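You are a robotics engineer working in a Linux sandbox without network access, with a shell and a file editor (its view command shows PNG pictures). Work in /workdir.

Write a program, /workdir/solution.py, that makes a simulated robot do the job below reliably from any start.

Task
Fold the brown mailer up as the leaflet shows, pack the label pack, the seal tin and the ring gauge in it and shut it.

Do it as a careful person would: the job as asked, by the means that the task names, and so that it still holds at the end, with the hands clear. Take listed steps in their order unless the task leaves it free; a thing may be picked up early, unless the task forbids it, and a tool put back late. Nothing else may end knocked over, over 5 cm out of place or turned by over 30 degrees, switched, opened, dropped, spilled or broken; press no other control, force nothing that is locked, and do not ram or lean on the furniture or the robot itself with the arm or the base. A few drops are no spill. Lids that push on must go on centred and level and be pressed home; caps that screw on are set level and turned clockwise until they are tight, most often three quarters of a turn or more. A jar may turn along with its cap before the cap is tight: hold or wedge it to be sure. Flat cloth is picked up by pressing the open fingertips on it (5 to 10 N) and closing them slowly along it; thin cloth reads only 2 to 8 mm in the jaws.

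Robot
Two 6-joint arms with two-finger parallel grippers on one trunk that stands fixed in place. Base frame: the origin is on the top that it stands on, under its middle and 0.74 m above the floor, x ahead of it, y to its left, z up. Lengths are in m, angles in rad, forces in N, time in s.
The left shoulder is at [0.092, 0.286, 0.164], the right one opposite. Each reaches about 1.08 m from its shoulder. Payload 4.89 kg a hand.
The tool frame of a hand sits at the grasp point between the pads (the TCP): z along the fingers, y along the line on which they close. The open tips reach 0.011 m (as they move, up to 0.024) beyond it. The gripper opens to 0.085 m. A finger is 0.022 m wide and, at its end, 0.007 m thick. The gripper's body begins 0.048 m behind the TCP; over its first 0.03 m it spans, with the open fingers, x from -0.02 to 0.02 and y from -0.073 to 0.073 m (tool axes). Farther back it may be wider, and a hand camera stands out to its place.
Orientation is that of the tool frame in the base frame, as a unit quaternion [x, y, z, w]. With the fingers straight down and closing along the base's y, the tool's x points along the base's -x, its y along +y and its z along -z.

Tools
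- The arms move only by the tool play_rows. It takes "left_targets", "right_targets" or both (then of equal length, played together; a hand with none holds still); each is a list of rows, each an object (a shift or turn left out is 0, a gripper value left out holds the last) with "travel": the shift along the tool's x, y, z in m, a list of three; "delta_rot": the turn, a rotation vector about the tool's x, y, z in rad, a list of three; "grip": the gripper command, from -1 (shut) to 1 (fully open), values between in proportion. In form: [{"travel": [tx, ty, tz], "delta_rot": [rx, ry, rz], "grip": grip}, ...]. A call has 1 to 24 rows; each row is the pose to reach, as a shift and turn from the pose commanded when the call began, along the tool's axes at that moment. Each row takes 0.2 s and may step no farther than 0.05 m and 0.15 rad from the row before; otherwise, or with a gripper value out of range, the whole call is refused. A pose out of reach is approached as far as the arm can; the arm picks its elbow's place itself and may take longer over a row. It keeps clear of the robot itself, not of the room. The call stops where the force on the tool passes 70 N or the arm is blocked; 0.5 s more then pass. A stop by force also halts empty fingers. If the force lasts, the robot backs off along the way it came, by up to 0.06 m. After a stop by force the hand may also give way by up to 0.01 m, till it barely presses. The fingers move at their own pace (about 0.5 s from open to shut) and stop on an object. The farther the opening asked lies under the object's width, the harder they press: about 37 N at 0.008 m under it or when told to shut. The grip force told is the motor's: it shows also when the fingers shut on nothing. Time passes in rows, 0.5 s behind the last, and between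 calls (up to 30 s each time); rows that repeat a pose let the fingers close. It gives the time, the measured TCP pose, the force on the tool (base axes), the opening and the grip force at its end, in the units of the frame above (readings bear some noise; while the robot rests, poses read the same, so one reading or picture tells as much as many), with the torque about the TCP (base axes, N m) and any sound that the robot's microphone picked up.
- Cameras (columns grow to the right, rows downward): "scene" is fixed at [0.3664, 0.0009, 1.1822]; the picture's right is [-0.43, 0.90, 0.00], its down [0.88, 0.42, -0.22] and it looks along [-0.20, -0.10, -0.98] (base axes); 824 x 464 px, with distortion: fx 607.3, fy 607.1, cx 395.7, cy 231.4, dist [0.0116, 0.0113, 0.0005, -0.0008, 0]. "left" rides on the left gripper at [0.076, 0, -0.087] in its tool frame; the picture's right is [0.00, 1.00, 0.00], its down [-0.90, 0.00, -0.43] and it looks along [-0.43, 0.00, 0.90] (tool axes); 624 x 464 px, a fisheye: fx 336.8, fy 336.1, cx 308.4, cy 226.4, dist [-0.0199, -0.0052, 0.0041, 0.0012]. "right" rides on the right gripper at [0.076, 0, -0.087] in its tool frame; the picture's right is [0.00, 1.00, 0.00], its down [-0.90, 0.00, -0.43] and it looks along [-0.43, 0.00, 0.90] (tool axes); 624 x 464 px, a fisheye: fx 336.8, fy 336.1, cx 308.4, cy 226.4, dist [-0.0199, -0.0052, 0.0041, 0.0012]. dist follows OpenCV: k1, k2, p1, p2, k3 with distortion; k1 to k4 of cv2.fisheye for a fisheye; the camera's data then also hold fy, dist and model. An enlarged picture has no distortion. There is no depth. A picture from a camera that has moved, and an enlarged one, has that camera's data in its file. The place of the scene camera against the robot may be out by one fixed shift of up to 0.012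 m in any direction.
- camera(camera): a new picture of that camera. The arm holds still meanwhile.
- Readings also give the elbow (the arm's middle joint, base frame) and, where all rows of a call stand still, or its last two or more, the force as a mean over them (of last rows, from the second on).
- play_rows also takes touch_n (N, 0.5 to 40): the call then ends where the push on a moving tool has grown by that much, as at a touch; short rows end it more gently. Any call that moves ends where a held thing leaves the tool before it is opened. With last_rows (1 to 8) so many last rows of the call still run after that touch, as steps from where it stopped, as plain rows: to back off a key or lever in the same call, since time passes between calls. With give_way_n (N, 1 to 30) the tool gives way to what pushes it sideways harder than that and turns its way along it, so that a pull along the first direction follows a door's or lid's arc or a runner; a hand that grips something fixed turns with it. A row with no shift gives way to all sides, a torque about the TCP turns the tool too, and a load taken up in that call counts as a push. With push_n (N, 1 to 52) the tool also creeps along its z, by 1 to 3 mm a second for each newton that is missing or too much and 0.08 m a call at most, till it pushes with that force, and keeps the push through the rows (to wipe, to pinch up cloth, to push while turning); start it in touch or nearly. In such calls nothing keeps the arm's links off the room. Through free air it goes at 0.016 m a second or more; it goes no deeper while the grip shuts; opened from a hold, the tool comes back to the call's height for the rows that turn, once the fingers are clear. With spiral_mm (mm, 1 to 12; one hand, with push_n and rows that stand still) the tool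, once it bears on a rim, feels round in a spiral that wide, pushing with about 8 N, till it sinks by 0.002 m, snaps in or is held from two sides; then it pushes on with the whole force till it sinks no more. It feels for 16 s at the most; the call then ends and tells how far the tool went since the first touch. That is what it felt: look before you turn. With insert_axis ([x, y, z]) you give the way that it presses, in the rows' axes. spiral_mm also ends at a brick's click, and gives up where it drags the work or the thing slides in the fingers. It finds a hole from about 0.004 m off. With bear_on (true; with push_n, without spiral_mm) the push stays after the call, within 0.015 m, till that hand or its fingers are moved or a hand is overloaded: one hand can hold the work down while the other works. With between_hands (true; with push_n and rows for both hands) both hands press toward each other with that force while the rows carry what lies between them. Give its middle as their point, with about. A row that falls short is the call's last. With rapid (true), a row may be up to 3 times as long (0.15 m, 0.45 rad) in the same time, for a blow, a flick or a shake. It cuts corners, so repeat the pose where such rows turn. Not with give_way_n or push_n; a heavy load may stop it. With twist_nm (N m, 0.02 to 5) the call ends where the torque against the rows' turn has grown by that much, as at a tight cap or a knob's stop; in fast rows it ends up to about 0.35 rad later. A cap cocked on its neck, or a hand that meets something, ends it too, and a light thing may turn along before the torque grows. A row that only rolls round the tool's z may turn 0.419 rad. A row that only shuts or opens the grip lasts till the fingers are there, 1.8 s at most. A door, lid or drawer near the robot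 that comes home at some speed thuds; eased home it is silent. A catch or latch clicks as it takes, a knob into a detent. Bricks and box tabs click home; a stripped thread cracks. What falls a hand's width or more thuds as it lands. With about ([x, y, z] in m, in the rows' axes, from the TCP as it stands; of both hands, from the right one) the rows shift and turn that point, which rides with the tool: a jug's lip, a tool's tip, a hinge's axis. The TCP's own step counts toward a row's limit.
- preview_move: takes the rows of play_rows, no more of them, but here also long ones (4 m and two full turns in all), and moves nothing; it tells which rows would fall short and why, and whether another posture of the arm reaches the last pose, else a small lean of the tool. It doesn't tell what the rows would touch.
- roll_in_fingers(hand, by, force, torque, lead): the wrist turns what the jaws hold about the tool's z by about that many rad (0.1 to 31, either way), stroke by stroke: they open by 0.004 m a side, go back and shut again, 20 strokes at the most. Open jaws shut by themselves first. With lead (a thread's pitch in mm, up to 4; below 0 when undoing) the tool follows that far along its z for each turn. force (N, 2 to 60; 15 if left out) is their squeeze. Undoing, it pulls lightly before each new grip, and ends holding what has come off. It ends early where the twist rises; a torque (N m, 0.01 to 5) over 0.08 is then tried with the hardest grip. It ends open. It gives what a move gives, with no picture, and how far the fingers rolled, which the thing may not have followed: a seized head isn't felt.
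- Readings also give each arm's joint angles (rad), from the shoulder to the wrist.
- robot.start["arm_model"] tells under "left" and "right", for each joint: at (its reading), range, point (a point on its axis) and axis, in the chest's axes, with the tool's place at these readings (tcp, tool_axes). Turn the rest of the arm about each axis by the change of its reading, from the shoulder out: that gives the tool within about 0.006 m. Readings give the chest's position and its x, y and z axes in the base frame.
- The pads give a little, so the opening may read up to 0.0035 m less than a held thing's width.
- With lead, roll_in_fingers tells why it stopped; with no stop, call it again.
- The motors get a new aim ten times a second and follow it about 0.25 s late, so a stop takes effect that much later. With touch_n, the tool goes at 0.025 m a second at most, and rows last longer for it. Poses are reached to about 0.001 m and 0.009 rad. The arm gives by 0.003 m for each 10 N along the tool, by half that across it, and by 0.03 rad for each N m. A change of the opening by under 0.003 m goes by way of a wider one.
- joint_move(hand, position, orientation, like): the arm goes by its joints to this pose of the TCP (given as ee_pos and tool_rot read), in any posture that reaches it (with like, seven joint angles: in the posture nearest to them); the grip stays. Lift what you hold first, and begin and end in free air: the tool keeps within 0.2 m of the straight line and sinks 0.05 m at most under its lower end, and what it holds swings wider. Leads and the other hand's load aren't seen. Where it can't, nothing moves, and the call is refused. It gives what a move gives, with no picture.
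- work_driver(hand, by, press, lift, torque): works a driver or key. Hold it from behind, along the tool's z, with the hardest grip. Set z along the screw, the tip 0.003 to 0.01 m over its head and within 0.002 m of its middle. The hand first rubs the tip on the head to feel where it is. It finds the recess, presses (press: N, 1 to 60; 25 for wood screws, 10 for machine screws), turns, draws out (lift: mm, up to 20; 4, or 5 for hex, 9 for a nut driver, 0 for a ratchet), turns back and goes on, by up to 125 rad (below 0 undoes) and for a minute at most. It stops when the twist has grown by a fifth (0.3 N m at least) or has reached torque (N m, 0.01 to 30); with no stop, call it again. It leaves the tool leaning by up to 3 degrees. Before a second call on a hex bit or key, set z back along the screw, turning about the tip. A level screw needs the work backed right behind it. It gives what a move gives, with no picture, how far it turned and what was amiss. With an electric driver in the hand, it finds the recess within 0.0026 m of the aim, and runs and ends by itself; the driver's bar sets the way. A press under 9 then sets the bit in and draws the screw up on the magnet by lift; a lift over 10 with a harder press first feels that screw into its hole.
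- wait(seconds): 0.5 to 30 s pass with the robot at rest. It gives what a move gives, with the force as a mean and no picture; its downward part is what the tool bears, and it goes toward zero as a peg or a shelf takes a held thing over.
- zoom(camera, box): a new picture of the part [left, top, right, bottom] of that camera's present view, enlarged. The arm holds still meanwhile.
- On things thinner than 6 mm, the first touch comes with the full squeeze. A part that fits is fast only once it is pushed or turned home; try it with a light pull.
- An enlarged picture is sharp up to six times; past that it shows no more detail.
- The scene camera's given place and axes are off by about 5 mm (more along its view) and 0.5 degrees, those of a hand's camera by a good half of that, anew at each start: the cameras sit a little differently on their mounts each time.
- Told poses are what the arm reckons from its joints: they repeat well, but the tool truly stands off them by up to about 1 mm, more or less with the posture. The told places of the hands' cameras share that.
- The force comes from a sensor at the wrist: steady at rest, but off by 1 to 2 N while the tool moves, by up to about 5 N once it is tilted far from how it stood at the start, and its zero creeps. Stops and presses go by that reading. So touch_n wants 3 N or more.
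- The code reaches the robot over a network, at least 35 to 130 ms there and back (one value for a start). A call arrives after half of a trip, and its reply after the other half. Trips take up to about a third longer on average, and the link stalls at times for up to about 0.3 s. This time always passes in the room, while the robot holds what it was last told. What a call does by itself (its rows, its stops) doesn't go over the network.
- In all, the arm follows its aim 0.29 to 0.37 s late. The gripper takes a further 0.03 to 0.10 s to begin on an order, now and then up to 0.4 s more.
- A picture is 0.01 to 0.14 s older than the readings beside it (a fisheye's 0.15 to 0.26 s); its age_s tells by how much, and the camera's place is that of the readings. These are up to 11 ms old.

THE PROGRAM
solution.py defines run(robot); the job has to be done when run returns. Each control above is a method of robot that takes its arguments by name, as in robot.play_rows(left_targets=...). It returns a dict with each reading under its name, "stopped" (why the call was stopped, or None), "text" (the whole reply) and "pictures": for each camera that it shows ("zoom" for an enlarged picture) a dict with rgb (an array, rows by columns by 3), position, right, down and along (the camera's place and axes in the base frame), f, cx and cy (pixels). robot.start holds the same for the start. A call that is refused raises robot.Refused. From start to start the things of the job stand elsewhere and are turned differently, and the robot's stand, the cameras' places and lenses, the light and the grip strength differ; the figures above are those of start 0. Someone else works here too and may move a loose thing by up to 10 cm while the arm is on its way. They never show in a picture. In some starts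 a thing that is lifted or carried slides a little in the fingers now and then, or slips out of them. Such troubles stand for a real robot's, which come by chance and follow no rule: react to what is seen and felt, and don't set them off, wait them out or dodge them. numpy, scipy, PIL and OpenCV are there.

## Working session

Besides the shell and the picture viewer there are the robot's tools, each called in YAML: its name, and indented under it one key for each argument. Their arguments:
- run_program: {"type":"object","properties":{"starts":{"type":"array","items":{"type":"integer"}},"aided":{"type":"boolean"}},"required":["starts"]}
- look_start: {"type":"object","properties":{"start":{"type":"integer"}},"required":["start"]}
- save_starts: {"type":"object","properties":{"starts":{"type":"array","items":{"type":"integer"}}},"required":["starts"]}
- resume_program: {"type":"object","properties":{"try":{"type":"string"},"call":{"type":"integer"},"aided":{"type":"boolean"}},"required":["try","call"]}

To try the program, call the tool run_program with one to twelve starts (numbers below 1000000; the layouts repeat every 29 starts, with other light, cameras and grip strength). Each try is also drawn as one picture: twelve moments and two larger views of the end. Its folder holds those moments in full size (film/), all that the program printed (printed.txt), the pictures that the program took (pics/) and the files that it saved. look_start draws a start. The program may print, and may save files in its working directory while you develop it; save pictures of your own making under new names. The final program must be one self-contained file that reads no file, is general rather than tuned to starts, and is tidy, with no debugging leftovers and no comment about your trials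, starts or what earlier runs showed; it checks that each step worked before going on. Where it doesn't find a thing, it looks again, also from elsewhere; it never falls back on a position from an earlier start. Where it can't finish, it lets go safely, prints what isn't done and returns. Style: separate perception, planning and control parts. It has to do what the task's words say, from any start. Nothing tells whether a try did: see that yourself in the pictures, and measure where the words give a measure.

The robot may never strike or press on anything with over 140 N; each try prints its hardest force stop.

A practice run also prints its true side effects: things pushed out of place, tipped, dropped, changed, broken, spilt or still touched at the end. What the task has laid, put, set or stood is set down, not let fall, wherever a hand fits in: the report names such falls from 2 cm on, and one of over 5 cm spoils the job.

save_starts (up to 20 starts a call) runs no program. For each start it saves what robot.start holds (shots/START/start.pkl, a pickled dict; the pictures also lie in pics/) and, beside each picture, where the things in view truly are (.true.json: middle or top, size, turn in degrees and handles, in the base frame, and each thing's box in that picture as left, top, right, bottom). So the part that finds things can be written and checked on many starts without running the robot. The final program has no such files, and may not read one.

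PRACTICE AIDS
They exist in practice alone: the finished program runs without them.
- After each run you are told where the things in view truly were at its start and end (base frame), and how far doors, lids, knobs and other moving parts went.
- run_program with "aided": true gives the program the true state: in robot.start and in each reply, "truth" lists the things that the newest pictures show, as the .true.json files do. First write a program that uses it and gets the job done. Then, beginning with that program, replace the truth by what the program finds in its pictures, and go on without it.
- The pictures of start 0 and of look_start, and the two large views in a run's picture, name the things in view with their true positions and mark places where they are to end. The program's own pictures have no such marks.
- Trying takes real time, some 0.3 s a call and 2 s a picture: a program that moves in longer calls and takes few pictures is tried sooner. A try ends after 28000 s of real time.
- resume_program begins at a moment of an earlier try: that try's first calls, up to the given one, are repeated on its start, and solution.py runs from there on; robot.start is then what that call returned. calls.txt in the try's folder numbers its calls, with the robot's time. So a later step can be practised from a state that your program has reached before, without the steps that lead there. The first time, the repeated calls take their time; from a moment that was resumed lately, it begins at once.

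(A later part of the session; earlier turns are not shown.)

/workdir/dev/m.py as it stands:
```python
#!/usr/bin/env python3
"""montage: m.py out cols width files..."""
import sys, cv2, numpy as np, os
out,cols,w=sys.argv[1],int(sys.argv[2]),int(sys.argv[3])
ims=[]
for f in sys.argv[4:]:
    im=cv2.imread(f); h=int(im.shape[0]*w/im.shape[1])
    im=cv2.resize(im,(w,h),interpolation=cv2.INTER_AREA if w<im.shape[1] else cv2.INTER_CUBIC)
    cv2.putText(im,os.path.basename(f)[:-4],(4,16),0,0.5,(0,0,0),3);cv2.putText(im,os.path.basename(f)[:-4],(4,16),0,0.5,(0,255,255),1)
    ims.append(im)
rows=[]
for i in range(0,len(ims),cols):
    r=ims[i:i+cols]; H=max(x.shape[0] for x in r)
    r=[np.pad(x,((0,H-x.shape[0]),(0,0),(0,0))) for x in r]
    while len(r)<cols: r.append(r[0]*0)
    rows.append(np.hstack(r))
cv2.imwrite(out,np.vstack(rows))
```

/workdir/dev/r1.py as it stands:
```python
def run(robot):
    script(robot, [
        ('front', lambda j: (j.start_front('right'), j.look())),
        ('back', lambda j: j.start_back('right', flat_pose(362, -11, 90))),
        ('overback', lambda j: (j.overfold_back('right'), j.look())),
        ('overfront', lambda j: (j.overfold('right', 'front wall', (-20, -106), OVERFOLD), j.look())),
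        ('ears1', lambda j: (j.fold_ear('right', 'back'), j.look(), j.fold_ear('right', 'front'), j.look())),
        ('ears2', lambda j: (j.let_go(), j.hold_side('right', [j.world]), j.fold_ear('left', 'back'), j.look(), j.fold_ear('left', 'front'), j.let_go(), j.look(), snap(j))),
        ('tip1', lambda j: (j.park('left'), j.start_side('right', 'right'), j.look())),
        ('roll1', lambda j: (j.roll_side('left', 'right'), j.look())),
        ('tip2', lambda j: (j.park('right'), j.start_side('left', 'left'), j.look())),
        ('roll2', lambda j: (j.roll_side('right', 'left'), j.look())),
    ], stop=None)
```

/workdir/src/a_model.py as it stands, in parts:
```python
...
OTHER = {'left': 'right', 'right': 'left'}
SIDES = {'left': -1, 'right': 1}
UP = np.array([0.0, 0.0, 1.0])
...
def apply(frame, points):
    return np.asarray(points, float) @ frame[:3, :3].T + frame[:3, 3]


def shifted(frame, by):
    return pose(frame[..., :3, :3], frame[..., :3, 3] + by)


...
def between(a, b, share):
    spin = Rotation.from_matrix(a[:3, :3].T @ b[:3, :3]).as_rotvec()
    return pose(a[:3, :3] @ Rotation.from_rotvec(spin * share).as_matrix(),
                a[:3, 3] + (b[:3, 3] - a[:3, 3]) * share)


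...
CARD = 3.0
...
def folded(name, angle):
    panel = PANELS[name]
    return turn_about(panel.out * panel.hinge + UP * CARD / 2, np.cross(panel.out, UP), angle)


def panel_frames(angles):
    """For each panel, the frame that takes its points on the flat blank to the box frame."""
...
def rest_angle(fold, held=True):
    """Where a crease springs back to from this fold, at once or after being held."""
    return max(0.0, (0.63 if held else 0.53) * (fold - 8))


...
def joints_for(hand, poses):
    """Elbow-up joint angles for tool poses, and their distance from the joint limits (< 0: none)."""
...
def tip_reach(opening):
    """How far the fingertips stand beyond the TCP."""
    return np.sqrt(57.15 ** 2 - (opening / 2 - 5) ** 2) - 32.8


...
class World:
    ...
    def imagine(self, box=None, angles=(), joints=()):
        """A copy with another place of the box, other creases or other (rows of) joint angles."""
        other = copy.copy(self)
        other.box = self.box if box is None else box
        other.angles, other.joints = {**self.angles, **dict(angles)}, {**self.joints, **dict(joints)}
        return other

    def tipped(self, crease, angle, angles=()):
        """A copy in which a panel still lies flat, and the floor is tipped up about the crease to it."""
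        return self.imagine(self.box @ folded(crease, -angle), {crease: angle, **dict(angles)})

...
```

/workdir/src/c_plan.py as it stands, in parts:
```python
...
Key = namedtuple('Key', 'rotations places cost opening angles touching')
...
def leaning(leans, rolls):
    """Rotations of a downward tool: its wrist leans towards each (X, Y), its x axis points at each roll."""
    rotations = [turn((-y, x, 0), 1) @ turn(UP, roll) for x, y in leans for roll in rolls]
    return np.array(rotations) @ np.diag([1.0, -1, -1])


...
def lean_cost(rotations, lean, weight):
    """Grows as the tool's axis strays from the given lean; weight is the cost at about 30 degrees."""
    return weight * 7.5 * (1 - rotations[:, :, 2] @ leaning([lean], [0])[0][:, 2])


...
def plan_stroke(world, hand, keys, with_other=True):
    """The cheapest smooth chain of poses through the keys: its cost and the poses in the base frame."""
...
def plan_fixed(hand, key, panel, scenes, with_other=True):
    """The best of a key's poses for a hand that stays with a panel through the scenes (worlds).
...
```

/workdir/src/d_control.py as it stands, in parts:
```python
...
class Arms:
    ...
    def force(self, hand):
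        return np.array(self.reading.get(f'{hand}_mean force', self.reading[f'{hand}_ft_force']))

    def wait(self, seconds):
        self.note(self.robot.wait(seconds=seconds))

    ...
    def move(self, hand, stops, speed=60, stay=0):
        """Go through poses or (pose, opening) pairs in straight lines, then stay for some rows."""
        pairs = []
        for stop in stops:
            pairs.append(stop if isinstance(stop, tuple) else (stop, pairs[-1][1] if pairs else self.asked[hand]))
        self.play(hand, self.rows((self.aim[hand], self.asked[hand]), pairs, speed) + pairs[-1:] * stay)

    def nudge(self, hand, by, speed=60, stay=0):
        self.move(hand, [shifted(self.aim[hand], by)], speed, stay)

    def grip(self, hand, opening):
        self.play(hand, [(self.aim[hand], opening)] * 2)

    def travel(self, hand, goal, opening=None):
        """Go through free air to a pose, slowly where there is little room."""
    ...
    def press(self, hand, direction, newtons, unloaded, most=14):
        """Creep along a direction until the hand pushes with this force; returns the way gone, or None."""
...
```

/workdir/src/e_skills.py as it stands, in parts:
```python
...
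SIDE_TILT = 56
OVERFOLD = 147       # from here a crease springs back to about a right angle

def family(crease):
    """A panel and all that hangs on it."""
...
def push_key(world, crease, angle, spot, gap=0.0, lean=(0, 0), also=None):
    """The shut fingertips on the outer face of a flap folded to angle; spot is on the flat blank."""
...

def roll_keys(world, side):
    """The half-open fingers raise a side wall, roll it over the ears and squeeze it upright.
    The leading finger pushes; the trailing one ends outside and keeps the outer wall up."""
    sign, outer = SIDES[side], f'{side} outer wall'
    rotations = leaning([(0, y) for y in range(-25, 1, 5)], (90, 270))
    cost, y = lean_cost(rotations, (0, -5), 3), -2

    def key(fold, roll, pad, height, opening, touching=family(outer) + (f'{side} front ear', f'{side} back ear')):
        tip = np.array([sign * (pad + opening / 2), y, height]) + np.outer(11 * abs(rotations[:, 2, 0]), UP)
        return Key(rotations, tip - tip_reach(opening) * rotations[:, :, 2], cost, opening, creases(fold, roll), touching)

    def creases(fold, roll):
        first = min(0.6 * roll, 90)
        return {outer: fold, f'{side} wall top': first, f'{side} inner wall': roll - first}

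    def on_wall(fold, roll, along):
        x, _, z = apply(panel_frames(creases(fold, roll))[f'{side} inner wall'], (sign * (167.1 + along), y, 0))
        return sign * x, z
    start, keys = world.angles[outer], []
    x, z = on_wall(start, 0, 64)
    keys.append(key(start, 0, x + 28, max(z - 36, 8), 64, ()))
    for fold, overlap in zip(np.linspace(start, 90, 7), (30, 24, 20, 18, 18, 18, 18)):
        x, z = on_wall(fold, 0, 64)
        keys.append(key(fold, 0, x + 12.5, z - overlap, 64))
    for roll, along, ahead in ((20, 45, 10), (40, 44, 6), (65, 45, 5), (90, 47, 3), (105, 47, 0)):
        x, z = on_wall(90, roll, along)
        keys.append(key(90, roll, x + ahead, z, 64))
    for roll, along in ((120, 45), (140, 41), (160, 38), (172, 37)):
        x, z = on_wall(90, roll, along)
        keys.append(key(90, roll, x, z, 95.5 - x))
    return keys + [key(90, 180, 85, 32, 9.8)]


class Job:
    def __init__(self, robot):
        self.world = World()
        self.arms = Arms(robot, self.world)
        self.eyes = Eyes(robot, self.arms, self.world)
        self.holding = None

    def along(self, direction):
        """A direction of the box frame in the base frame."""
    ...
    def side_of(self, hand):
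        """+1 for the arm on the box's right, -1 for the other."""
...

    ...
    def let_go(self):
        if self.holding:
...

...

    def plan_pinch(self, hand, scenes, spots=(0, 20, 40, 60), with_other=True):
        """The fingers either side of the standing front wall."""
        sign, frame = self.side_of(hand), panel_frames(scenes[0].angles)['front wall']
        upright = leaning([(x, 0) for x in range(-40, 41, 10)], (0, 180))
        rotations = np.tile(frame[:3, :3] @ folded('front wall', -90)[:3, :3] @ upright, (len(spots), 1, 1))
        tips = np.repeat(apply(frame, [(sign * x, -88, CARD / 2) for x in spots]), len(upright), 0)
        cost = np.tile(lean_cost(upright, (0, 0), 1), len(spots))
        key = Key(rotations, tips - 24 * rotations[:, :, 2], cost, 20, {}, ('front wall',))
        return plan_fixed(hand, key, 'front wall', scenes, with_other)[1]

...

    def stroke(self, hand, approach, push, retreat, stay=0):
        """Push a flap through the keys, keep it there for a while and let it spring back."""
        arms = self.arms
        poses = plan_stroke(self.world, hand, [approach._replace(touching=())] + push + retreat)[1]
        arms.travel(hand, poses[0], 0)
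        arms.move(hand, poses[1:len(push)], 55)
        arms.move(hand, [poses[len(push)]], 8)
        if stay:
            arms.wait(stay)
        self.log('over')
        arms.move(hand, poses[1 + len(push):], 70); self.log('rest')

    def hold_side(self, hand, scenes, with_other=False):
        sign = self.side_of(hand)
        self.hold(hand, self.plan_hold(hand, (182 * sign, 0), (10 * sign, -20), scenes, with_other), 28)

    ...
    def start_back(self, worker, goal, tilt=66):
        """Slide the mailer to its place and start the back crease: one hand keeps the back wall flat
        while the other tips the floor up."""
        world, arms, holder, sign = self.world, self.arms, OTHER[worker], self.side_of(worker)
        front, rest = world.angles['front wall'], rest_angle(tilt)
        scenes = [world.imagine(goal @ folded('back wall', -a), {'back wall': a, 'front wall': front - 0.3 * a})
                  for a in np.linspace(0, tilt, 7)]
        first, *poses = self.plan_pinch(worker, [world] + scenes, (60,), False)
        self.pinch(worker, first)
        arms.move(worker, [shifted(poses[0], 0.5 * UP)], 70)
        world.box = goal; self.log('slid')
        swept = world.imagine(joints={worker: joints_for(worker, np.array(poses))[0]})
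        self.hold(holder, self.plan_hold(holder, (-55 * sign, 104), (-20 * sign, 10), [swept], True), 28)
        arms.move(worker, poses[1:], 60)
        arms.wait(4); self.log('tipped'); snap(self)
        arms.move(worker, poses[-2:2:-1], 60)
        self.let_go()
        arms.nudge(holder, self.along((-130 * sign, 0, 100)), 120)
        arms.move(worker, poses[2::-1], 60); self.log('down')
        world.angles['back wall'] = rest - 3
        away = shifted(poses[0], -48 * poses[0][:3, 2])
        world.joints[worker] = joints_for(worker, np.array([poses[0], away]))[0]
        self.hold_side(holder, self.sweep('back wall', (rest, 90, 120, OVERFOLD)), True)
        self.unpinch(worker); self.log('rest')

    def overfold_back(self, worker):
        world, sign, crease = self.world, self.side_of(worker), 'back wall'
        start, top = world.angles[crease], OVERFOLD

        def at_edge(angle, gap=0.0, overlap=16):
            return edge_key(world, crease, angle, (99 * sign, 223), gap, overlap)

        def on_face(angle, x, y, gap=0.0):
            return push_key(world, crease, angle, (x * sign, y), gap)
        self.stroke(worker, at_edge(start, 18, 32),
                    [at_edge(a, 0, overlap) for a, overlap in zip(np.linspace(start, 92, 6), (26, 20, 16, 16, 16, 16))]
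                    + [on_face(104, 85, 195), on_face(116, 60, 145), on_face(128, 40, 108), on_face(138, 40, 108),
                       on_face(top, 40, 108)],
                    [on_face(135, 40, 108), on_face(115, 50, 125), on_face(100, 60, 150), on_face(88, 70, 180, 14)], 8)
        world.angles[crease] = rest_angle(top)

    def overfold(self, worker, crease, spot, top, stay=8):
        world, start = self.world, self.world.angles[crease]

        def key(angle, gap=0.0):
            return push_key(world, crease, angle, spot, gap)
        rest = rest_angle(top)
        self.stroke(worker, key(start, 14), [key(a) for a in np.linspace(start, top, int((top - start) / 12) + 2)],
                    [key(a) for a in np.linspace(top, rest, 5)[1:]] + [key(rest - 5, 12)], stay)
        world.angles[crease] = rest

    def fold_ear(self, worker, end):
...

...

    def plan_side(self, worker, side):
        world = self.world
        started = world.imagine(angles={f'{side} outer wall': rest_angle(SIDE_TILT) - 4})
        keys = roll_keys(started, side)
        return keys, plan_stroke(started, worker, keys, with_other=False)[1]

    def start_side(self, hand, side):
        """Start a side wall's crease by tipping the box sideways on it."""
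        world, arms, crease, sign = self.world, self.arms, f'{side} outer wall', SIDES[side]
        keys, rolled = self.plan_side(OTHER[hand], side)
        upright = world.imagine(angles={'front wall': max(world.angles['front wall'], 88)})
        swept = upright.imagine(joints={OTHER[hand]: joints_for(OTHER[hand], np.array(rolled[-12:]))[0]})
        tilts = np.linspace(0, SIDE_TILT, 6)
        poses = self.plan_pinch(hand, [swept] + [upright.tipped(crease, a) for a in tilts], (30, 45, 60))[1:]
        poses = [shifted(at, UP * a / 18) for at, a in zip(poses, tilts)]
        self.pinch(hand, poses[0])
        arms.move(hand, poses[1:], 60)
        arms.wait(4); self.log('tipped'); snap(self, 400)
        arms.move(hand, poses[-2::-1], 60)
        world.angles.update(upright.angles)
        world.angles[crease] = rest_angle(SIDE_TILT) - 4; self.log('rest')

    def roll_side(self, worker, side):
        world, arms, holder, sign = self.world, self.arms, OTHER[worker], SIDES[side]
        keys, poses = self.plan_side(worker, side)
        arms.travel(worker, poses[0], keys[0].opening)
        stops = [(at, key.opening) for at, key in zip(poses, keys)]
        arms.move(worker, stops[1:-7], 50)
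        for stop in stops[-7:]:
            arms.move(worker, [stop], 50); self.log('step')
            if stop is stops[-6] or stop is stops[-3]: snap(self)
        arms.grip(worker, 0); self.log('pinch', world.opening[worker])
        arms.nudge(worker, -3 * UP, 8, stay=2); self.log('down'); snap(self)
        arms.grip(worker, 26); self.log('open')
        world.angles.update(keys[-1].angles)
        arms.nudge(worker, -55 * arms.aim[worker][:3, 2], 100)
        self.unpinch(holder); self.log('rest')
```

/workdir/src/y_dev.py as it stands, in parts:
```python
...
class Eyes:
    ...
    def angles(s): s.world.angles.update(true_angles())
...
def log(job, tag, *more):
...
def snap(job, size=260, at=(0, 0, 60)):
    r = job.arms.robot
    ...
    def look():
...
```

resume_program:
  try: "runs/029_start6"
  call: 82
  aided: true

```text
start 6: the program ran to its end; ended at 303 s after 30 calls; force stops 0; side effects: sample mailer right inner is still touched; picture: runs/030_start6/film.png
truly, at the start (base frame, m): brown mailer middle [0.318, -0.011, 0.002], turned 90.0 degrees; label pack middle [0.184, -0.286, 0.008], turned 92.0 degrees; brown mailer inside top [0.314, -0.011, 0.003], turned 90.0 degrees; seal tin middle [0.226, 0.336, 0.008], turned 178.0 degrees; ring gauge middle [0.229, 0.253, 0.008], turned -176.0 degrees; brown mailer left front ear middle [0.406, -0.127, 0.002], turned to -0.0 degrees (shut 90.0, open 0.0); brown mailer front wall middle [0.408, -0.012, 0.002], turned to -0.0 degrees (shut 90.0, open 0.0); brown mailer left wall top middle [0.317, -0.175, 0.002], turned to 0.0 degrees (shut 90.0, open 0.0); brown mailer left outer wall middle [0.317, -0.138, 0.002], turned to -0.0 degrees (shut 90.0, open 0.0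); brown mailer left inner wall middle [0.317, -0.211, 0.002], turned to 0.0 degrees (shut 90.0, open 0.0); brown mailer right front ear middle [0.408, 0.103, 0.002], turned to -0.0 degrees (shut 90.0, open 0.0); brown mailer right inner wall middle [0.32, 0.189, 0.002], turned to 0.0 degrees (shut 90.0, open 0.0); brown mailer left back ear middle [0.229, -0.126, 0.002], turned to 0.0 degrees (shut 90.0, open 0.0); brown mailer right wall top middle [0.319, 0.153, 0.002], turned to 0.0 degrees (shut 90.0, open 0.0); brown mailer right outer wall middle [0.319, 0.116, 0.002], turned to -0.0 degrees (shut 90.0, open 0.0); brown mailer back wall middle [0.228, -0.01, 0.002], turned to -0.0 degrees (shut 90.0, open 0.0)
truly, at the end (base frame, m): brown mailer middle [0.371, -0.008, 0.002], turned 90.0 degrees; label pack middle [0.184, -0.286, 0.008], turned 92.0 degrees; brown mailer inside top [0.367, -0.008, 0.003], turned 90.0 degrees; seal tin middle [0.226, 0.336, 0.008], turned 178.0 degrees; ring gauge middle [0.229, 0.253, 0.008], turned -176.0 degrees; brown mailer right inner wall middle [0.371, 0.077, 0.074], turned to 72.4 degrees (shut 90.0, open 0.0); brown mailer right wall top middle [0.371, 0.11, 0.067], turned to 33.1 degrees (shut 90.0, open 0.0); brown mailer right outer wall middle [0.371, 0.098, 0.033], turned to 67.7 degrees (shut 90.0, open 0.0); brown mailer right front ear middle [0.405, 0.082, 0.036], turned to 90.2 degrees (shut 90.0, open 0.0); brown mailer right back ear middle [0.329, 0.083, 0.04], turned to 87.2 degrees (shut 90.0, open 0.0); brown mailer right lid wing middle [0.279, 0.099, 0.118], turned to 0.6 degrees (shut 90.0, open 0.0); brown mailer front wall middle [0.43, -0.008, 0.035], turned to 85.6 degrees (shut 90.0, open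 0.0); brown mailer back wall middle [0.305, -0.008, 0.034], turned to 73.0 degrees (shut 90.0, open 0.0); brown mailer lid middle [0.279, -0.008, 0.118], turned to -0.2 degrees (shut 90.0, open 0.0); brown mailer tuck flap middle [0.254, -0.008, 0.199], turned to -0.0 degrees (shut 90.0, open 0.0); brown mailer left front ear middle [0.404, -0.098, 0.036], turned to 90.7 degrees (shut 90.0, open 0.0)
truly, parts that move: brown mailer left front ear turns from 90 (shut) to 0 (open) degrees: -0 at the start, -15.8 to 154.3 on the way, 90.7 at the end; brown mailer front wall turns from 90 (shut) to 0 (open) degrees: -0 at the start, -0 to 143.6 on the way, 85.6 at the end; brown mailer left wall top turns from 90 (shut) to 0 (open) degrees: 0 at the start, -1.1 to 0 on the way, -1 at the end; brown mailer left outer wall turns from 90 (shut) to 0 (open) degrees: -0 at the start, -0.1 to 0.4 on the way, 0.3 at the end; brown mailer left inner wall turns from 90 (shut) to 0 (open) degrees: 0 at the start, 0 to 1.3 on the way, 0.9 at the end; brown mailer right front ear turns from 90 (shut) to 0 (open) degrees: -0 at the start, -15.8 to 154.3 on the way, 90.2 at the end; brown mailer right inner wall turns from 90 (shut) to 0 (open) degrees: 0 at the start, 0 to 113.8 on the way, 72.4 at the end; brown mailer left back ear turns from 90 (shut) to 0 (open) degrees: 0 at the start, -11.8 to 150.1 on the way, 88.3 at the end
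==  tip1 82
4 258s pinch 2.9 F [0,0,0] [-1,1,1] fw=88 bw=71 lfe=91 lbe=88 rfe=91 rbe=94
6 266s tipped F [0,0,0] [-1,0,1] row=52 box [41 -1 83] 0 56
9 270s rest F [0,0,0] [-2,1,1] 
==  roll1 91
13 282s step F [1,0,2] [-2,1,-1] rbe=99 row=90 rwt=62 riw=23
14 283s step F [0,-1,3] [-2,1,0] rwt=60 riw=42
16 284s step F [0,0,3] [-1,1,-1] rbe=93 rwt=52 riw=69
17 285s step F [-2,0,7] [-1,1,0] rwt=44 riw=93
18 287s step F [-7,1,14] [2,1,0] rbe=89 rwt=37 riw=109
20 288s step F [-14,0,16] [7,1,-1] riw=112 box [2 0 2] 0 0
21 289s step F [-15,1,13] [10,2,-1]  box [3 1 2] 0 0
22 290s pinch 28.1 F [-15,1,14] [10,2,-1]  box [3 1 2] -1 0
23 292s down F [-13,1,20] [11,2,-1] riw=114 box [3 0 2] -1 0
25 295s open F [-3,0,1] [2,2,0] bw=73 riw=110
  # 26 play_rows stopped in row 3 (left hand): the held thing left the tool; the commanded pose is now the measured one
29 300s rest F [0,0,0] [0,1,0] fw=86 rbe=87 row=68 rwt=33 riw=72
==  tip2 111
FAILED the left hand has no room at the front wall
30 303s end F [1,0,0] [0,1,0]
```

```bash
cd /workdir
python3 - <<'E'
s=open('src/e_skills.py').read()
a=s.index('    def stroke(');b=s.index('    def hold_side')
s=s[:a]+'''    def stroke(self, hand, approach, push, retreat, stay=0, newtons=0):
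        """Push a flap through the keys, and on downwards till it resists with some force;
        keep it there for a while and let it spring back."""
        arms = self.arms
        poses = plan_stroke(self.world, hand, [approach._replace(touching=())] + push + retreat)[1]
        arms.travel(hand, poses[0], 0)
        arms.move(hand, poses[1:1 + len(push)], 55, stay=2)
        if newtons:
            unloaded = arms.force(hand) - 2.5 * UP
            arms.nudge(hand, -6 * UP, 10, stay=2)
            for _ in range(2):
                self.log('pressed', arms.press(hand, -UP, newtons, unloaded, 5))
                arms.wait(stay / 2)
        elif stay:
            arms.wait(stay)
        self.log('over')
        arms.move(hand, poses[1 + len(push):], 70); self.log('rest')

'''+s[b:]
s=s.replace('''on_face(128, 40, 108), on_face(138, 40, 108),
                       on_face(top, 40, 108)],''','''on_face(127, 40, 112), on_face(137, 40, 113)],''')
s=s.replace("[on_face(135, 40, 108), on_face(115, 50, 125), on_face(100, 60, 150), on_face(88, 70, 180, 14)], 8)","[on_face(135, 40, 110), on_face(115, 50, 125), on_face(100, 60, 150), on_face(84, 70, 180, 14)], 10, 10)")
s=s.replace('''    def overfold(self, worker, crease, spot, top, stay=8):''','''    def overfold_front(self, worker):
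        world, crease, spot = self.world, 'front wall', (20 * self.side_of(worker), -110)
        start = world.angles[crease]
        self.stroke(worker, push_key(world, crease, start - 4, spot, 12),
                    [push_key(world, crease, a, spot) for a in np.linspace(start, 137, 8)],
                    [push_key(world, crease, a, spot, gap) for a, gap in ((135, 0), (118, 0), (100, 0), (82, 0), (78, 12))], 10, 10)
        world.angles[crease] = rest_angle(OVERFOLD)

    def stand_back_up(self, worker):
        """Folding the ears makes the back wall lean outwards."""
        world, crease, spot = self.world, 'back wall', (90 * self.side_of(worker), 195)
        self.stroke(worker, push_key(world, crease, 70, spot, 14), [push_key(world, crease, a, spot) for a in (72, 84, 96)],
                    [push_key(world, crease, 84, spot), push_key(world, crease, 80, spot, 14)], 1)
        world.angles[crease] = 84

    def overfold(self, worker, crease, spot, top, stay=8):''')
s=s.replace("OVERFOLD = 147","OVERFOLD = 146")
open('src/e_skills.py','w').write(s)
s=open('dev/r1.py').read()
s=s.replace("j.overfold('right', 'front wall', (-20, -106), OVERFOLD)","j.overfold_front('right')")
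s=s.replace("j.fold_ear('left', 'back'), j.look(), j.fold_ear('left', 'front'), j.let_go()","j.fold_ear('left', 'front'), j.look(), j.fold_ear('left', 'back'), j.look(), j.stand_back_up('left'), j.let_go()")
open('dev/r1.py','w').write(s)
E
dev/R 029 overback dev/r1.py; dev/F 6 | cut -c1-150 | grep -v -E 'plan|fixed'
```

```text
call 38
==  overback 38
==  overfront 46
==  ears1 53
==  ears2 63
==  tip1 81
==  roll1 89
==  tip2 108
==  roll2 116
cpu 22.0
```

resume_program:
  try: "runs/029_start6"
  call: 38
  aided: true

```text
start 6: the program ran to its end; ended at 377 s after 117 calls; force stops 0; side effects: sample mailer left inner is still touched; picture: runs/031_start6/film.png
truly, at the start (base frame, m): brown mailer middle [0.318, -0.011, 0.002], turned 90.0 degrees; label pack middle [0.184, -0.286, 0.008], turned 92.0 degrees; brown mailer inside top [0.314, -0.011, 0.003], turned 90.0 degrees; seal tin middle [0.226, 0.336, 0.008], turned 178.0 degrees; ring gauge middle [0.229, 0.253, 0.008], turned -176.0 degrees; brown mailer left front ear middle [0.406, -0.127, 0.002], turned to -0.0 degrees (shut 90.0, open 0.0); brown mailer front wall middle [0.408, -0.012, 0.002], turned to -0.0 degrees (shut 90.0, open 0.0); brown mailer left wall top middle [0.317, -0.175, 0.002], turned to 0.0 degrees (shut 90.0, open 0.0); brown mailer left outer wall middle [0.317, -0.138, 0.002], turned to -0.0 degrees (shut 90.0, open 0.0); brown mailer left inner wall middle [0.317, -0.211, 0.002], turned to 0.0 degrees (shut 90.0, open 0.0); brown mailer right front ear middle [0.408, 0.103, 0.002], turned to -0.0 degrees (shut 90.0, open 0.0); brown mailer right inner wall middle [0.32, 0.189, 0.002], turned to 0.0 degrees (shut 90.0, open 0.0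); brown mailer left back ear middle [0.229, -0.126, 0.002], turned to 0.0 degrees (shut 90.0, open 0.0); brown mailer right wall top middle [0.319, 0.153, 0.002], turned to 0.0 degrees (shut 90.0, open 0.0); brown mailer right outer wall middle [0.319, 0.116, 0.002], turned to -0.0 degrees (shut 90.0, open 0.0); brown mailer back wall middle [0.228, -0.01, 0.002], turned to -0.0 degrees (shut 90.0, open 0.0)
truly, at the end (base frame, m): brown mailer middle [0.368, -0.012, 0.002], turned 90.0 degrees; label pack middle [0.184, -0.286, 0.008], turned 92.0 degrees; brown mailer inside top [0.364, -0.012, 0.003], turned 90.0 degrees; seal tin middle [0.226, 0.336, 0.008], turned 178.0 degrees; ring gauge middle [0.229, 0.253, 0.008], turned -176.0 degrees; brown mailer left inner wall middle [0.368, -0.112, 0.073], turned to 72.4 degrees (shut 90.0, open 0.0); brown mailer left wall top middle [0.368, -0.144, 0.06], turned to 34.5 degrees (shut 90.0, open 0.0); brown mailer left front ear middle [0.402, -0.102, 0.035], turned to 90.0 degrees (shut 90.0, open 0.0); brown mailer front wall middle [0.427, -0.012, 0.035], turned to 86.0 degrees (shut 90.0, open 0.0); brown mailer left outer wall middle [0.368, -0.125, 0.029], turned to 54.9 degrees (shut 90.0, open 0.0); brown mailer right front ear middle [0.401, 0.078, 0.035], turned to 90.0 degrees (shut 90.0, open 0.0); brown mailer left back ear middle [0.331, -0.103, 0.038], turned to 87.9 degrees (shut 90.0, open 0.0); brown mailer right inner wall middle [0.367, 0.095, 0.075], turned to 69.1 degrees (shut 90.0, open 0.0); brown mailer left lid wing middle [0.291, -0.119, 0.122], turned to 1.1 degrees (shut 90.0, open 0.0); brown mailer right wall top middle [0.367, 0.124, 0.057], turned to 34.0 degrees (shut 90.0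, open 0.0); brown mailer right outer wall middle [0.367, 0.103, 0.028], turned to 50.9 degrees (shut 90.0, open 0.0)
truly, parts that move: brown mailer left front ear turns from 90 (shut) to 0 (open) degrees: -0 at the start, -15.8 to 153.4 on the way, 90 at the end; brown mailer front wall turns from 90 (shut) to 0 (open) degrees: -0 at the start, -0 to 143.6 on the way, 86 at the end; brown mailer left wall top turns from 90 (shut) to 0 (open) degrees: 0 at the start, -1.1 to 66.7 on the way, 34.5 at the end; brown mailer left outer wall turns from 90 (shut) to 0 (open) degrees: -0 at the start, -0 to 90.4 on the way, 54.9 at the end; brown mailer left inner wall turns from 90 (shut) to 0 (open) degrees: 0 at the start, 0 to 122.4 on the way, 72.4 at the end; brown mailer right front ear turns from 90 (shut) to 0 (open) degrees: -0 at the start, -15.8 to 159.7 on the way, 90 at the end; brown mailer right inner wall turns from 90 (shut) to 0 (open) degrees: 0 at the start, 0 to 122.5 on the way, 69.1 at the end; brown mailer left back ear turns from 90 (shut) to 0 (open) degrees: 0 at the start, -10.9 to 150.6 on the way, 87.9 at the end
rfe=-12
27 154s pressed 1.6 F [1,1,28] [-2,-3,8] lfe=-15 rfe=-15
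28 160s over F [0,1,28] [-1,-3,8] 
29 162s rest F [0,1,28] [-2,-1,-1] fw=86 lfe=-4 rfe=-4 box [0 3 2] -1 0
==  ears1 67
33 182s over F [0,1,28] [-2,-1,0] bw=71 lbe=150
34 184s rest F [0,1,28] [-2,-1,0] lbe=89
38 207s over F [0,1,28] [-1,2,1] fw=81 lfe=153
39 208s rest F [0,1,28] [-1,1,1] lfe=90
==  ears2 77
48 237s over F [0,1,0] [-3,5,26] fw=78 rfe=159 box [-1  3  2] 1 0
49 239s rest F [-1,0,0] [-3,5,26] rfe=94 box [-1  3  2] 1 0
52 257s over F [0,0,1] [-2,3,25] bw=74 rbe=163 box [ 1 -5  2] -1 0
53 258s rest F [-1,1,1] [-2,3,25] rbe=97 box [ 1 -5  2] -1 0
56 268s over F [0,1,-1] [-1,3,25] bw=92 lid=6
57 270s rest F [0,0,-1] [-1,3,25] bw=83 lid=1
==  tip1 98
64 283s pinch 2.9 F [0,0,0] [-1,2,0] fw=88 bw=80
66 291s tipped F [0,0,0] [0,0,1] row=52 box [41  0 83] 0 56
68 295s rest F [0,0,0] [0,1,2] bw=77 row=25
==  roll1 106
72 307s step F [1,0,2] [-1,1,1] row=90 rwt=64 riw=21
73 308s step F [1,0,3] [-2,1,2] rwt=68 riw=35
75 309s step F [0,0,2] [-1,0,0] rbe=95 rwt=65 riw=55
  # 76 play_rows stopped in row 2 (left hand): the held thing left the tool; the commanded pose is now the measured one
77 311s step F [0,0,3] [-1,0,0] rbe=92 rwt=59 riw=81
78 313s step F [-1,0,6] [-1,1,0] rbe=90 rwt=54 riw=102
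80 314s step F [-4,0,5] [1,0,0] rfe=91 rwt=52 riw=111
81 316s step F [-5,2,6] [2,1,0] bw=79 rwt=54 riw=116
82 317s pinch 9.6 F [-1,1,4] [0,1,0] rwt=56 riw=122
83 318s down F [1,3,12] [-1,1,0] 
85 320s open F [-1,0,1] [0,1,1] rwt=48 riw=116
88 324s rest F [0,0,0] [-1,1,0] fw=86 rbe=88 row=57 rwt=34 riw=72
==  tip2 126
93 336s pinch 2.9 F [0,0,0] [0,0,0] fw=88 row=51 riw=69
95 344s tipped F [1,0,-1] [-1,0,0] low=54 box [-43   0  81] 0 56
97 348s rest F [-1,0,1] [-1,0,1] bw=77
==  roll2 135
101 359s step F [1,0,-1] [-2,1,2] lbe=96 low=90 lwt=64 liw=22
102 360s step F [1,0,-1] [-2,0,2] lwt=67 liw=36
104 362s step F [1,0,0] [-1,0,3] lbe=94 liw=54
  # 105 play_rows stopped in row 2 (right hand): the held thing left the tool; the commanded pose is now the measured one
106 364s step F [0,0,0] [0,0,2] lbe=90 low=89 lwt=60 liw=78
107 365s step F [-1,0,-1] [0,0,5] lwt=55 liw=100
109 367s step F [-1,-1,0] [3,1,8] lwt=53 liw=111
110 368s step F [-3,0,0] [3,0,4] lwt=55 liw=116
111 370s pinch 9.1 F [-2,0,0] [0,1,4] low=90 lwt=57 liw=122
112 372s down F [0,0,0] [-3,3,14] 
114 374s open F [-1,1,0] [1,0,1] lwt=49 liw=114
117 377s rest F [0,0,-1] [0,0,0] fw=86 lbe=88 low=55 lwt=34 liw=72
117 377s end F [0,0,-1] [0,0,0]
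```

```bash
cd /workdir
python3 - <<'E'
s=open('src/e_skills.py').read()
a=s.index('    def plan_pinch(');b=s.index('    def stroke(')
s=s[:a]+'''    def plan_pinch(self, hand, panel, scenes, spots, with_other=True):
        """The fingers either side of the front wall or the tuck flap, from its free edge."""
        sign, frame = self.side_of(hand), panel_frames(scenes[0].angles)[panel]
        depth, crease = (-88, 'front wall') if panel == 'front wall' else (262, 'back wall')
        upright = leaning([(x, 0) for x in range(-40, 41, 10)], (0, 180))
        rotations = np.tile(frame[:3, :3] @ folded(crease, -90)[:3, :3] @ upright, (len(spots), 1, 1))
        tips = np.repeat(apply(frame, [(sign * x, depth, CARD / 2) for x in spots]), len(upright), 0)
        cost = np.tile(lean_cost(upright, (0, 0), 1), len(spots))
        key = Key(rotations, tips - 24 * rotations[:, :, 2], cost, 20, {}, (panel,))
        return plan_fixed(hand, key, panel, scenes, with_other)[1]

    def pinch(self, hand, at, opening=36):
        arms = self.arms
        arms.travel(hand, shifted(at, -52 * at[:3, 2]), opening)
        arms.move(hand, [at], 80)
        arms.grip(hand, 0); self.log('pinch', self.world.opening[hand])

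    def unpinch(self, hand):
        self.arms.grip(hand, 30)
        self.arms.nudge(hand, -52 * self.arms.aim[hand][:3, 2], 120)

'''+s[b:]
s=s.replace("self.plan_pinch(worker, [world] + scenes, (60,), False)","self.plan_pinch(worker, 'front wall', [world] + scenes, (60,), False)")
a=s.index('    def stand_back_up(');b=s.index('    def overfold(')
s=s[:a]+s[b:]
a=s.index('    def plan_side(')
s=s[:a]+'''    def start_side(self, hand, side):
        """Start a side wall's crease by tipping the box sideways on it."""
        world, arms, crease = self.world, self.arms, f'{side} outer wall'
        upright = world.imagine(angles={'front wall': 89})
        tilts = np.linspace(0, SIDE_TILT, 6)
        poses = self.plan_pinch(hand, 'front wall', [upright.tipped(crease, a) for a in tilts], (-45, -30, 30, 45))
        poses = [shifted(at, UP * a / 18) for at, a in zip(poses, tilts)]
        self.pinch(hand, poses[0])
        arms.move(hand, poses[1:], 60)
        arms.wait(4); self.log('tipped')
        arms.move(hand, poses[-2::-1], 60)
        world.angles.update({'front wall': 86, crease: rest_angle(SIDE_TILT) - 4})
        self.unpinch(hand); self.log('rest')

    def roll_side(self, worker, side):
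        world, arms, holder, sign = self.world, self.arms, OTHER[worker], SIDES[side]
        upright = world.imagine(angles={'back wall': 91})
        keys = roll_keys(upright, side)
        poses = plan_stroke(upright, worker, keys, with_other=False)[1]
        swept = upright.imagine(joints={worker: joints_for(worker, np.array(poses))[0]})
        held, found = self.plan_pinch(holder, 'tuck flap', [swept, world], (0, 20, 40))
        self.pinch(holder, found, 76)
        arms.move(holder, [between(found, held, 0.5), held], 40, stay=1)
        world.angles.update(upright.angles); self.log('upright')
        arms.travel(worker, poses[0], keys[0].opening)
        stops = [(at, key.opening) for at, key in zip(poses, keys)]
        arms.move(worker, stops[1:-7], 50)
        for stop in stops[-7:]:
            arms.move(worker, [stop], 50); self.log('step')
        arms.grip(worker, 0); self.log('pinch', world.opening[worker])
        arms.nudge(worker, -4 * UP, 8, stay=2); self.log('down'); snap(self)
        arms.grip(worker, 26); self.log('open')
        world.angles.update(keys[-1].angles)
        arms.nudge(worker, -55 * arms.aim[worker][:3, 2], 100)
        self.unpinch(holder); self.log('rest')
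'''
open('src/e_skills.py','w').write(s)
s=open('dev/r1.py').read()
s=s.replace(" j.stand_back_up('left'),","")
open('dev/r1.py','w').write(s)
E
dev/R 031 tip1 dev/r1.py; dev/F 6 | cut -c1-150
```

```text
call 98
==  tip1 98
  fixed right front wall 0.3 (-10,-1|180) [-30. -57.  33.]
==  roll1 107
  plan left 44.1 (0,-15|90) (0,-10|90) (0,-15|90) (0,-20|90) (0,-25|90)
  fixed right tuck flap 0.1 (0,-2|180) [-40.  50. 207.]
==  tip2 128
  fixed left front wall 0.9 (10,-1|0) [ 30. -57.  33.]
==  roll2 137
  plan right 44.2 (0,-15|90) (0,-10|90) (0,-15|90) (0,-20|90) (0,-25|90)
  fixed left tuck flap 0.1 (0,-2|0) [ 40.  50. 207.]
cpu 1.1
```

resume_program:
  try: "runs/031_start6"
  call: 98
  aided: true

```text
start 6: the program ran to its end; ended at 392 s after 62 calls; force stops 0; side effects: none; picture: runs/032_start6/film.png
truly, at the start (base frame, m): brown mailer middle [0.318, -0.011, 0.002], turned 90.0 degrees; label pack middle [0.184, -0.286, 0.008], turned 92.0 degrees; brown mailer inside top [0.314, -0.011, 0.003], turned 90.0 degrees; seal tin middle [0.226, 0.336, 0.008], turned 178.0 degrees; ring gauge middle [0.229, 0.253, 0.008], turned -176.0 degrees; brown mailer left front ear middle [0.406, -0.127, 0.002], turned to -0.0 degrees (shut 90.0, open 0.0); brown mailer front wall middle [0.408, -0.012, 0.002], turned to -0.0 degrees (shut 90.0, open 0.0); brown mailer left wall top middle [0.317, -0.175, 0.002], turned to 0.0 degrees (shut 90.0, open 0.0); brown mailer left outer wall middle [0.317, -0.138, 0.002], turned to -0.0 degrees (shut 90.0, open 0.0); brown mailer left inner wall middle [0.317, -0.211, 0.002], turned to 0.0 degrees (shut 90.0, open 0.0); brown mailer right front ear middle [0.408, 0.103, 0.002], turned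 to -0.0 degrees (shut 90.0, open 0.0); brown mailer right inner wall middle [0.32, 0.189, 0.002], turned to 0.0 degrees (shut 90.0, open 0.0); brown mailer left back ear middle [0.229, -0.126, 0.002], turned to 0.0 degrees (shut 90.0, open 0.0); brown mailer right wall top middle [0.319, 0.153, 0.002], turned to 0.0 degrees (shut 90.0, open 0.0); brown mailer right outer wall middle [0.319, 0.116, 0.002], turned to -0.0 degrees (shut 90.0, open 0.0); brown mailer back wall middle [0.228, -0.01, 0.002], turned to -0.0 degrees (shut 90.0, open 0.0)
truly, at the end (base frame, m): brown mailer middle [0.375, -0.01, 0.002], turned 90.0 degrees; label pack middle [0.184, -0.286, 0.008], turned 92.0 degrees; brown mailer inside top [0.371, -0.01, 0.003], turned 90.0 degrees; seal tin middle [0.226, 0.336, 0.008], turned 178.0 degrees; ring gauge middle [0.229, 0.253, 0.008], turned -176.0 degrees; brown mailer left front ear middle [0.409, -0.1, 0.035], turned to 90.4 degrees (shut 90.0, open 0.0); brown mailer tuck flap middle [0.297, -0.01, 0.207], turned to 0.5 degrees (shut 90.0, open 0.0); brown mailer left back ear middle [0.339, -0.1, 0.036], turned to 88.6 degrees (shut 90.0, open 0.0); brown mailer left outer wall middle [0.375, -0.134, 0.016], turned to 25.4 degrees (shut 90.0, open 0.0); brown mailer left wall top middle [0.375, -0.167, 0.032], turned to 0.2 degrees (shut 90.0, open 0.0); brown mailer left lid wing middle [0.304, -0.116, 0.123], turned to -1.2 degrees (shut 90.0, open 0.0); brown mailer front wall middle [0.434, -0.01, 0.035], turned to 85.8 degrees (shut 90.0, open 0.0); brown mailer left inner wall middle [0.375, -0.2, 0.048], turned to 0.4 degrees (shut 90.0, open 0.0); brown mailer lid middle [0.305, -0.01, 0.123], turned to 1.4 degrees (shut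 90.0, open 0.0); brown mailer back wall middle [0.315, -0.01, 0.035], turned to 83.0 degrees (shut 90.0, open 0.0); brown mailer right lid wing middle [0.306, 0.097, 0.123], turned to -0.3 degrees (shut 90.0, open 0.0)
truly, parts that move: brown mailer left front ear turns from 90 (shut) to 0 (open) degrees: -0 at the start, -15.8 to 153.4 on the way, 90.4 at the end; brown mailer front wall turns from 90 (shut) to 0 (open) degrees: -0 at the start, -0 to 143.6 on the way, 85.8 at the end; brown mailer left wall top turns from 90 (shut) to 0 (open) degrees: 0 at the start, -1.1 to 2.3 on the way, 0.2 at the end; brown mailer left outer wall turns from 90 (shut) to 0 (open) degrees: -0 at the start, -0 to 52.4 on the way, 25.4 at the end; brown mailer left inner wall turns from 90 (shut) to 0 (open) degrees: 0 at the start, 0 to 1.4 on the way, 0.4 at the end; brown mailer right front ear turns from 90 (shut) to 0 (open) degrees: -0 at the start, -15.8 to 159.7 on the way, 88.8 at the end; brown mailer right inner wall turns from 90 (shut) to 0 (open) degrees: 0 at the start, 0 to 73.7 on the way, 41.8 at the end; brown mailer left back ear turns from 90 (shut) to 0 (open) degrees: 0 at the start, -10.9 to 150.6 on the way, 88.6 at the end
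==  tip1 98
4 283s pinch 2.9 F [0,0,0] [-1,1,1] fw=89 bw=80 lfe=90 lbe=88 rfe=94 rbe=96
6 291s tipped F [0,0,0] [-1,0,1] row=52 box [41  0 83] 0 56
9 297s rest F [0,0,0] [-1,1,0] fw=86 bw=77 row=26
==  roll1 107
12 303s pinch 2.9 F [0,0,0] [0,1,1] 
13 306s upright F [0,0,0] [-1,1,0] bw=91
17 317s step F [1,0,2] [-3,1,1] row=90 rwt=74 riw=12
18 318s step F [1,0,2] [-2,0,1] rwt=89
19 319s step F [2,1,4] [-2,0,0] rfe=90 row=89 rwt=98 riw=18
  # 20 play_rows stopped in row 2 (left hand): the held thing left the tool; the commanded pose is now the measured one
21 321s step F [-1,0,2] [0,1,0] rfe=92 row=90 riw=36
22 322s step F [-1,0,3] [-1,0,0] rbe=94 riw=59
23 324s step F [-4,1,4] [2,1,0] rfe=90 rbe=90 riw=64
24 324s step F [-7,2,6] [4,1,-1] rwt=92 riw=72
25 326s pinch 18.700000000000003 F [-6,1,6] [3,1,-1] 
26 327s down F [-4,5,18] [4,1,-1] 
29 329s open F [-1,0,1] [1,1,0] row=89 rwt=84
32 334s rest F [1,0,1] [0,1,0] bw=83 row=60 rwt=62 riw=45 box [  0 -10   2] 0 0
==  tip2 130
36 344s pinch 2.9 F [0,0,1] [-1,1,1] fw=89 bw=81 row=51 riw=42
38 352s tipped F [1,0,0] [-1,1,1] low=52 lwt=2 box [-40   0  82] 0 55
41 357s rest F [0,0,0] [0,1,0] fw=86 bw=78 low=26
==  roll2 139
44 363s pinch 2.9 F [1,0,0] [-1,1,1] rwt=56
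45 366s upright F [0,0,0] [-1,0,0] bw=91 box [-2  0  2] 0 0
49 377s step F [0,0,0] [-1,-1,0] lid=2 lwt=0 box [-1  2  2] 0 0
50 378s step F [0,0,0] [-2,0,0]  box [-1  2  2] 0 0
51 380s step F [0,0,0] [-1,-1,0]  box [-1  2  2] 0 0
52 381s step F [0,0,0] [-1,0,0]  box [-1  2  2] 0 0
53 382s step F [1,0,0] [-1,0,-1]  box [-1  2  2] 0 0
54 383s step F [1,0,0] [0,0,-1]  box [-1  2  2] 0 0
55 384s step F [0,0,0] [-1,0,0]  box [-1  2  2] 0 0
56 385s pinch 3.1 F [1,0,0] [-1,0,0] lbe=90 box [-1  2  2] 0 0
57 387s down F [0,0,0] [-2,3,12]  box [-1  2  2] 0 0
59 388s open F [0,0,0] [-1,0,0] lbe=89
62 392s rest F [0,0,0] [-1,0,0] bw=83 box [-1  2  2] 0 0
62 392s end F [0,0,0] [-1,0,0]
```

```bash
cd /workdir && ls runs/032_start6/film runs/032_start6/pics | tr '\n' ' '; sed -n 140,152p runs/032_start6/calls.txt | cut -c1-150; python3 dev/m.py view/a.png 2 700 $(ls runs/032_start6/pics/*zoom*.png | tail -2) $(ls runs/032_start6/film/*.png | tail -3 | head -2)
```

```text
runs/032_start6/film: 00_78s.png 01_93s.png 02_116s.png 03_138s.png 04_154s.png 05_184s.png 06_207s.png 07_246s.png 08_280s.png 09_314s.png 10_363s.png 11_392s.png  runs/032_start6/pics: 131_zoom.json 131_zoom.png 161_scene.json 161_scene.png 162_zoom.json 162_zoom.png 195_zoom.json 195_zoom.png 140 359.9 s play_rows
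141 361.3 s play_rows
142 363.4 s play_rows
143 365.8 s play_rows
144 368.7 s play_rows
145 374.1 s play_rows
146 375.8 s play_rows
147 377.1 s play_rows
148 378.2 s play_rows
149 379.6 s play_rows
150 380.6 s play_rows
151 381.5 s play_rows
152 382.9 s play_rows
```

View /workdir/view/a.png

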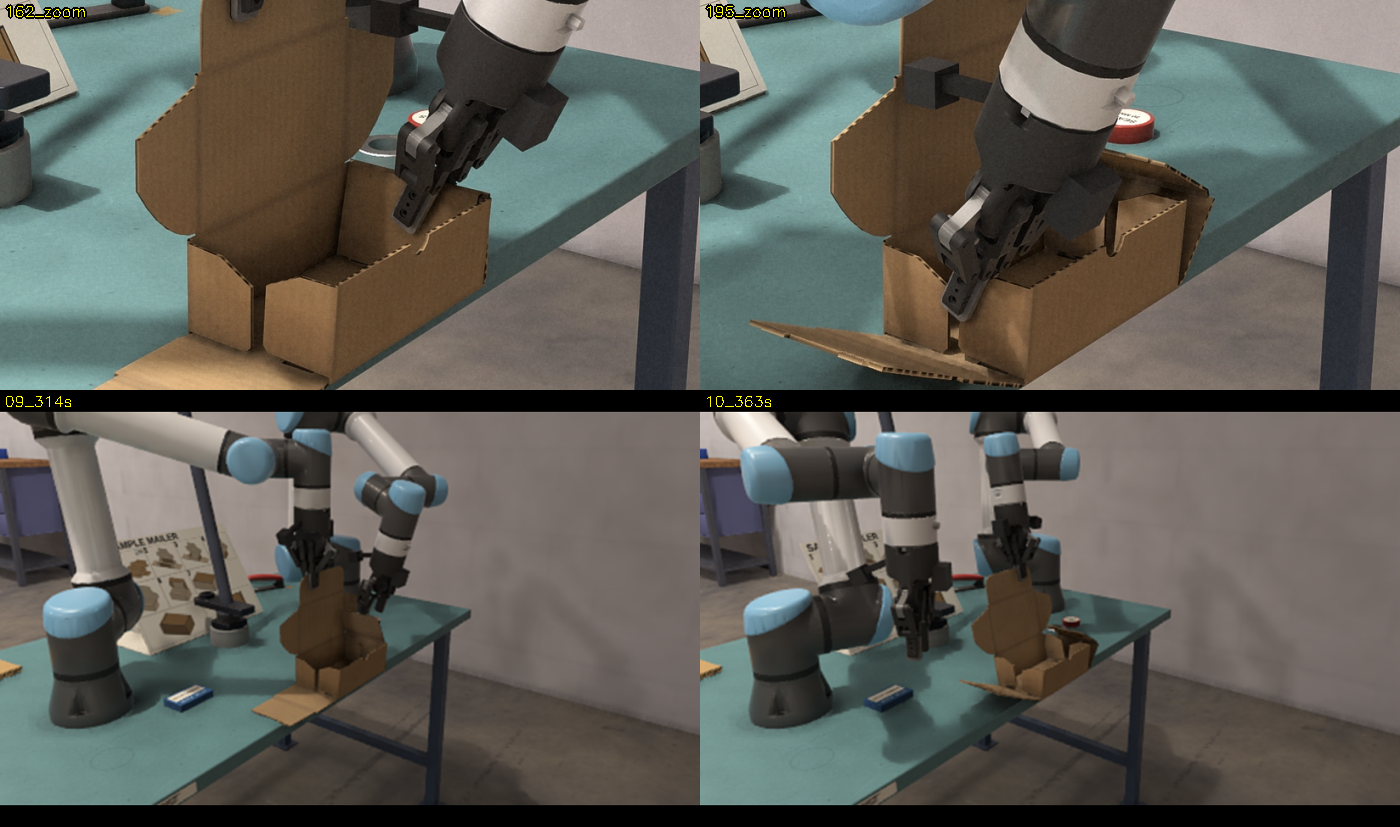

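```bash
cd /workdir && python3 - <<'E'
s=open('src/e_skills.py').read()
a=s.index('def roll_keys(');b=s.index('class Job:')
s=s[:a]+'''def roll_keys(world, side):
    """The fingers raise a side wall, open, roll it over the ears and squeeze it upright.
    The leading finger pushes; the trailing one ends outside and keeps the outer wall up."""
    sign, outer = SIDES[side], f'{side} outer wall'
    touching = family(outer) + (f'{side} front ear', f'{side} back ear')

    def key(fold, roll, along, opening, thick, beyond=0, lean=0):
        """A spot of the leading finger (thick: from its pad; beyond: from its tip) on the inner wall."""
        first = min(0.8 * roll, 90)
        angles = {outer: fold, f'{side} wall top': first, f'{side} inner wall': roll - first}
        spot = apply(panel_frames(angles)[f'{side} inner wall'], (sign * (167.1 + along), -2, 0))
        rotations = leaning([(sign * lean, y) for y in range(-25, 1, 5)], (90, 270))
        outward = rotations[:, :, 1] * np.sign(sign * rotations[:, :1, 1])
        opening = 95.5 - abs(spot[0]) if opening is None else opening
        places = (spot + (opening / 2 + thick) * outward + (beyond - tip_reach(opening)) * rotations[:, :, 2]
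                  + np.outer(11 * abs(rotations[:, 2, 0]), UP) * (beyond == 0))
        return Key(rotations, places, lean_cost(rotations, (sign * lean, -5), 3), opening, angles, touching)
    start = world.angles[outer]
    keys = [key(start, 0, 64, 0, 30, 28, 15)._replace(touching=())]
    keys += [key(fold, 0, 64, opening, 10.5, 26, lean) for fold, opening, lean in zip(
        np.linspace(start, 90, 7), (0, 0, 0, 16, 32, 48, 64), (15, 15, 15, 10, 5, 0, 0))]
    keys += [key(90, roll, along, 64, thick) for roll, along, thick in (
        (20, 44, 10), (40, 44, 6), (65, 45, 5), (90, 47, 3), (105, 48, 0))]
    return keys + [key(90, roll, along, None, 0) for roll, along in ((120, 49), (140, 52), (160, 55), (180, 54))]


'''+s[b:]
s=s.replace('''        arms.move(worker, stops[1:-7], 50)
        for stop in stops[-7:]:
''','''        for stop in stops[1:5]:
            arms.move(worker, [stop], 50); self.log('step')
        arms.move(worker, stops[5:-4], 50)
        for stop in stops[-4:]:
''')
s=s.replace("arms.nudge(worker, -55 * arms.aim[worker][:3, 2], 100)","arms.nudge(worker, -75 * arms.aim[worker][:3, 2], 100)")
s=s.replace("arms.nudge(worker, -4 * UP, 8, stay=2)","arms.nudge(worker, -3 * UP, 8, stay=2)")
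open('src/e_skills.py','w').write(s)
E
dev/R 032 roll1 dev/r1.py; dev/F 6 | cut -c1-150
```

```text
call 107
==  roll1 107
  why the left hand has no room at pose 16 of 17 {'right outer wall': 90, 'right wall top': 90, 'right inner wall': 70} reachable 12
     (0,-10|-90) {'row': 1.0, 'rwt': 1.6}
     (0,-15|-90) {'row': 0.8, 'rwt': 0.8}
     (0,-20|-90) {'row': -0.6, 'rwt': -0.6}
FAILED the left hand has no room at pose 16 of 17
cpu 0.1
```

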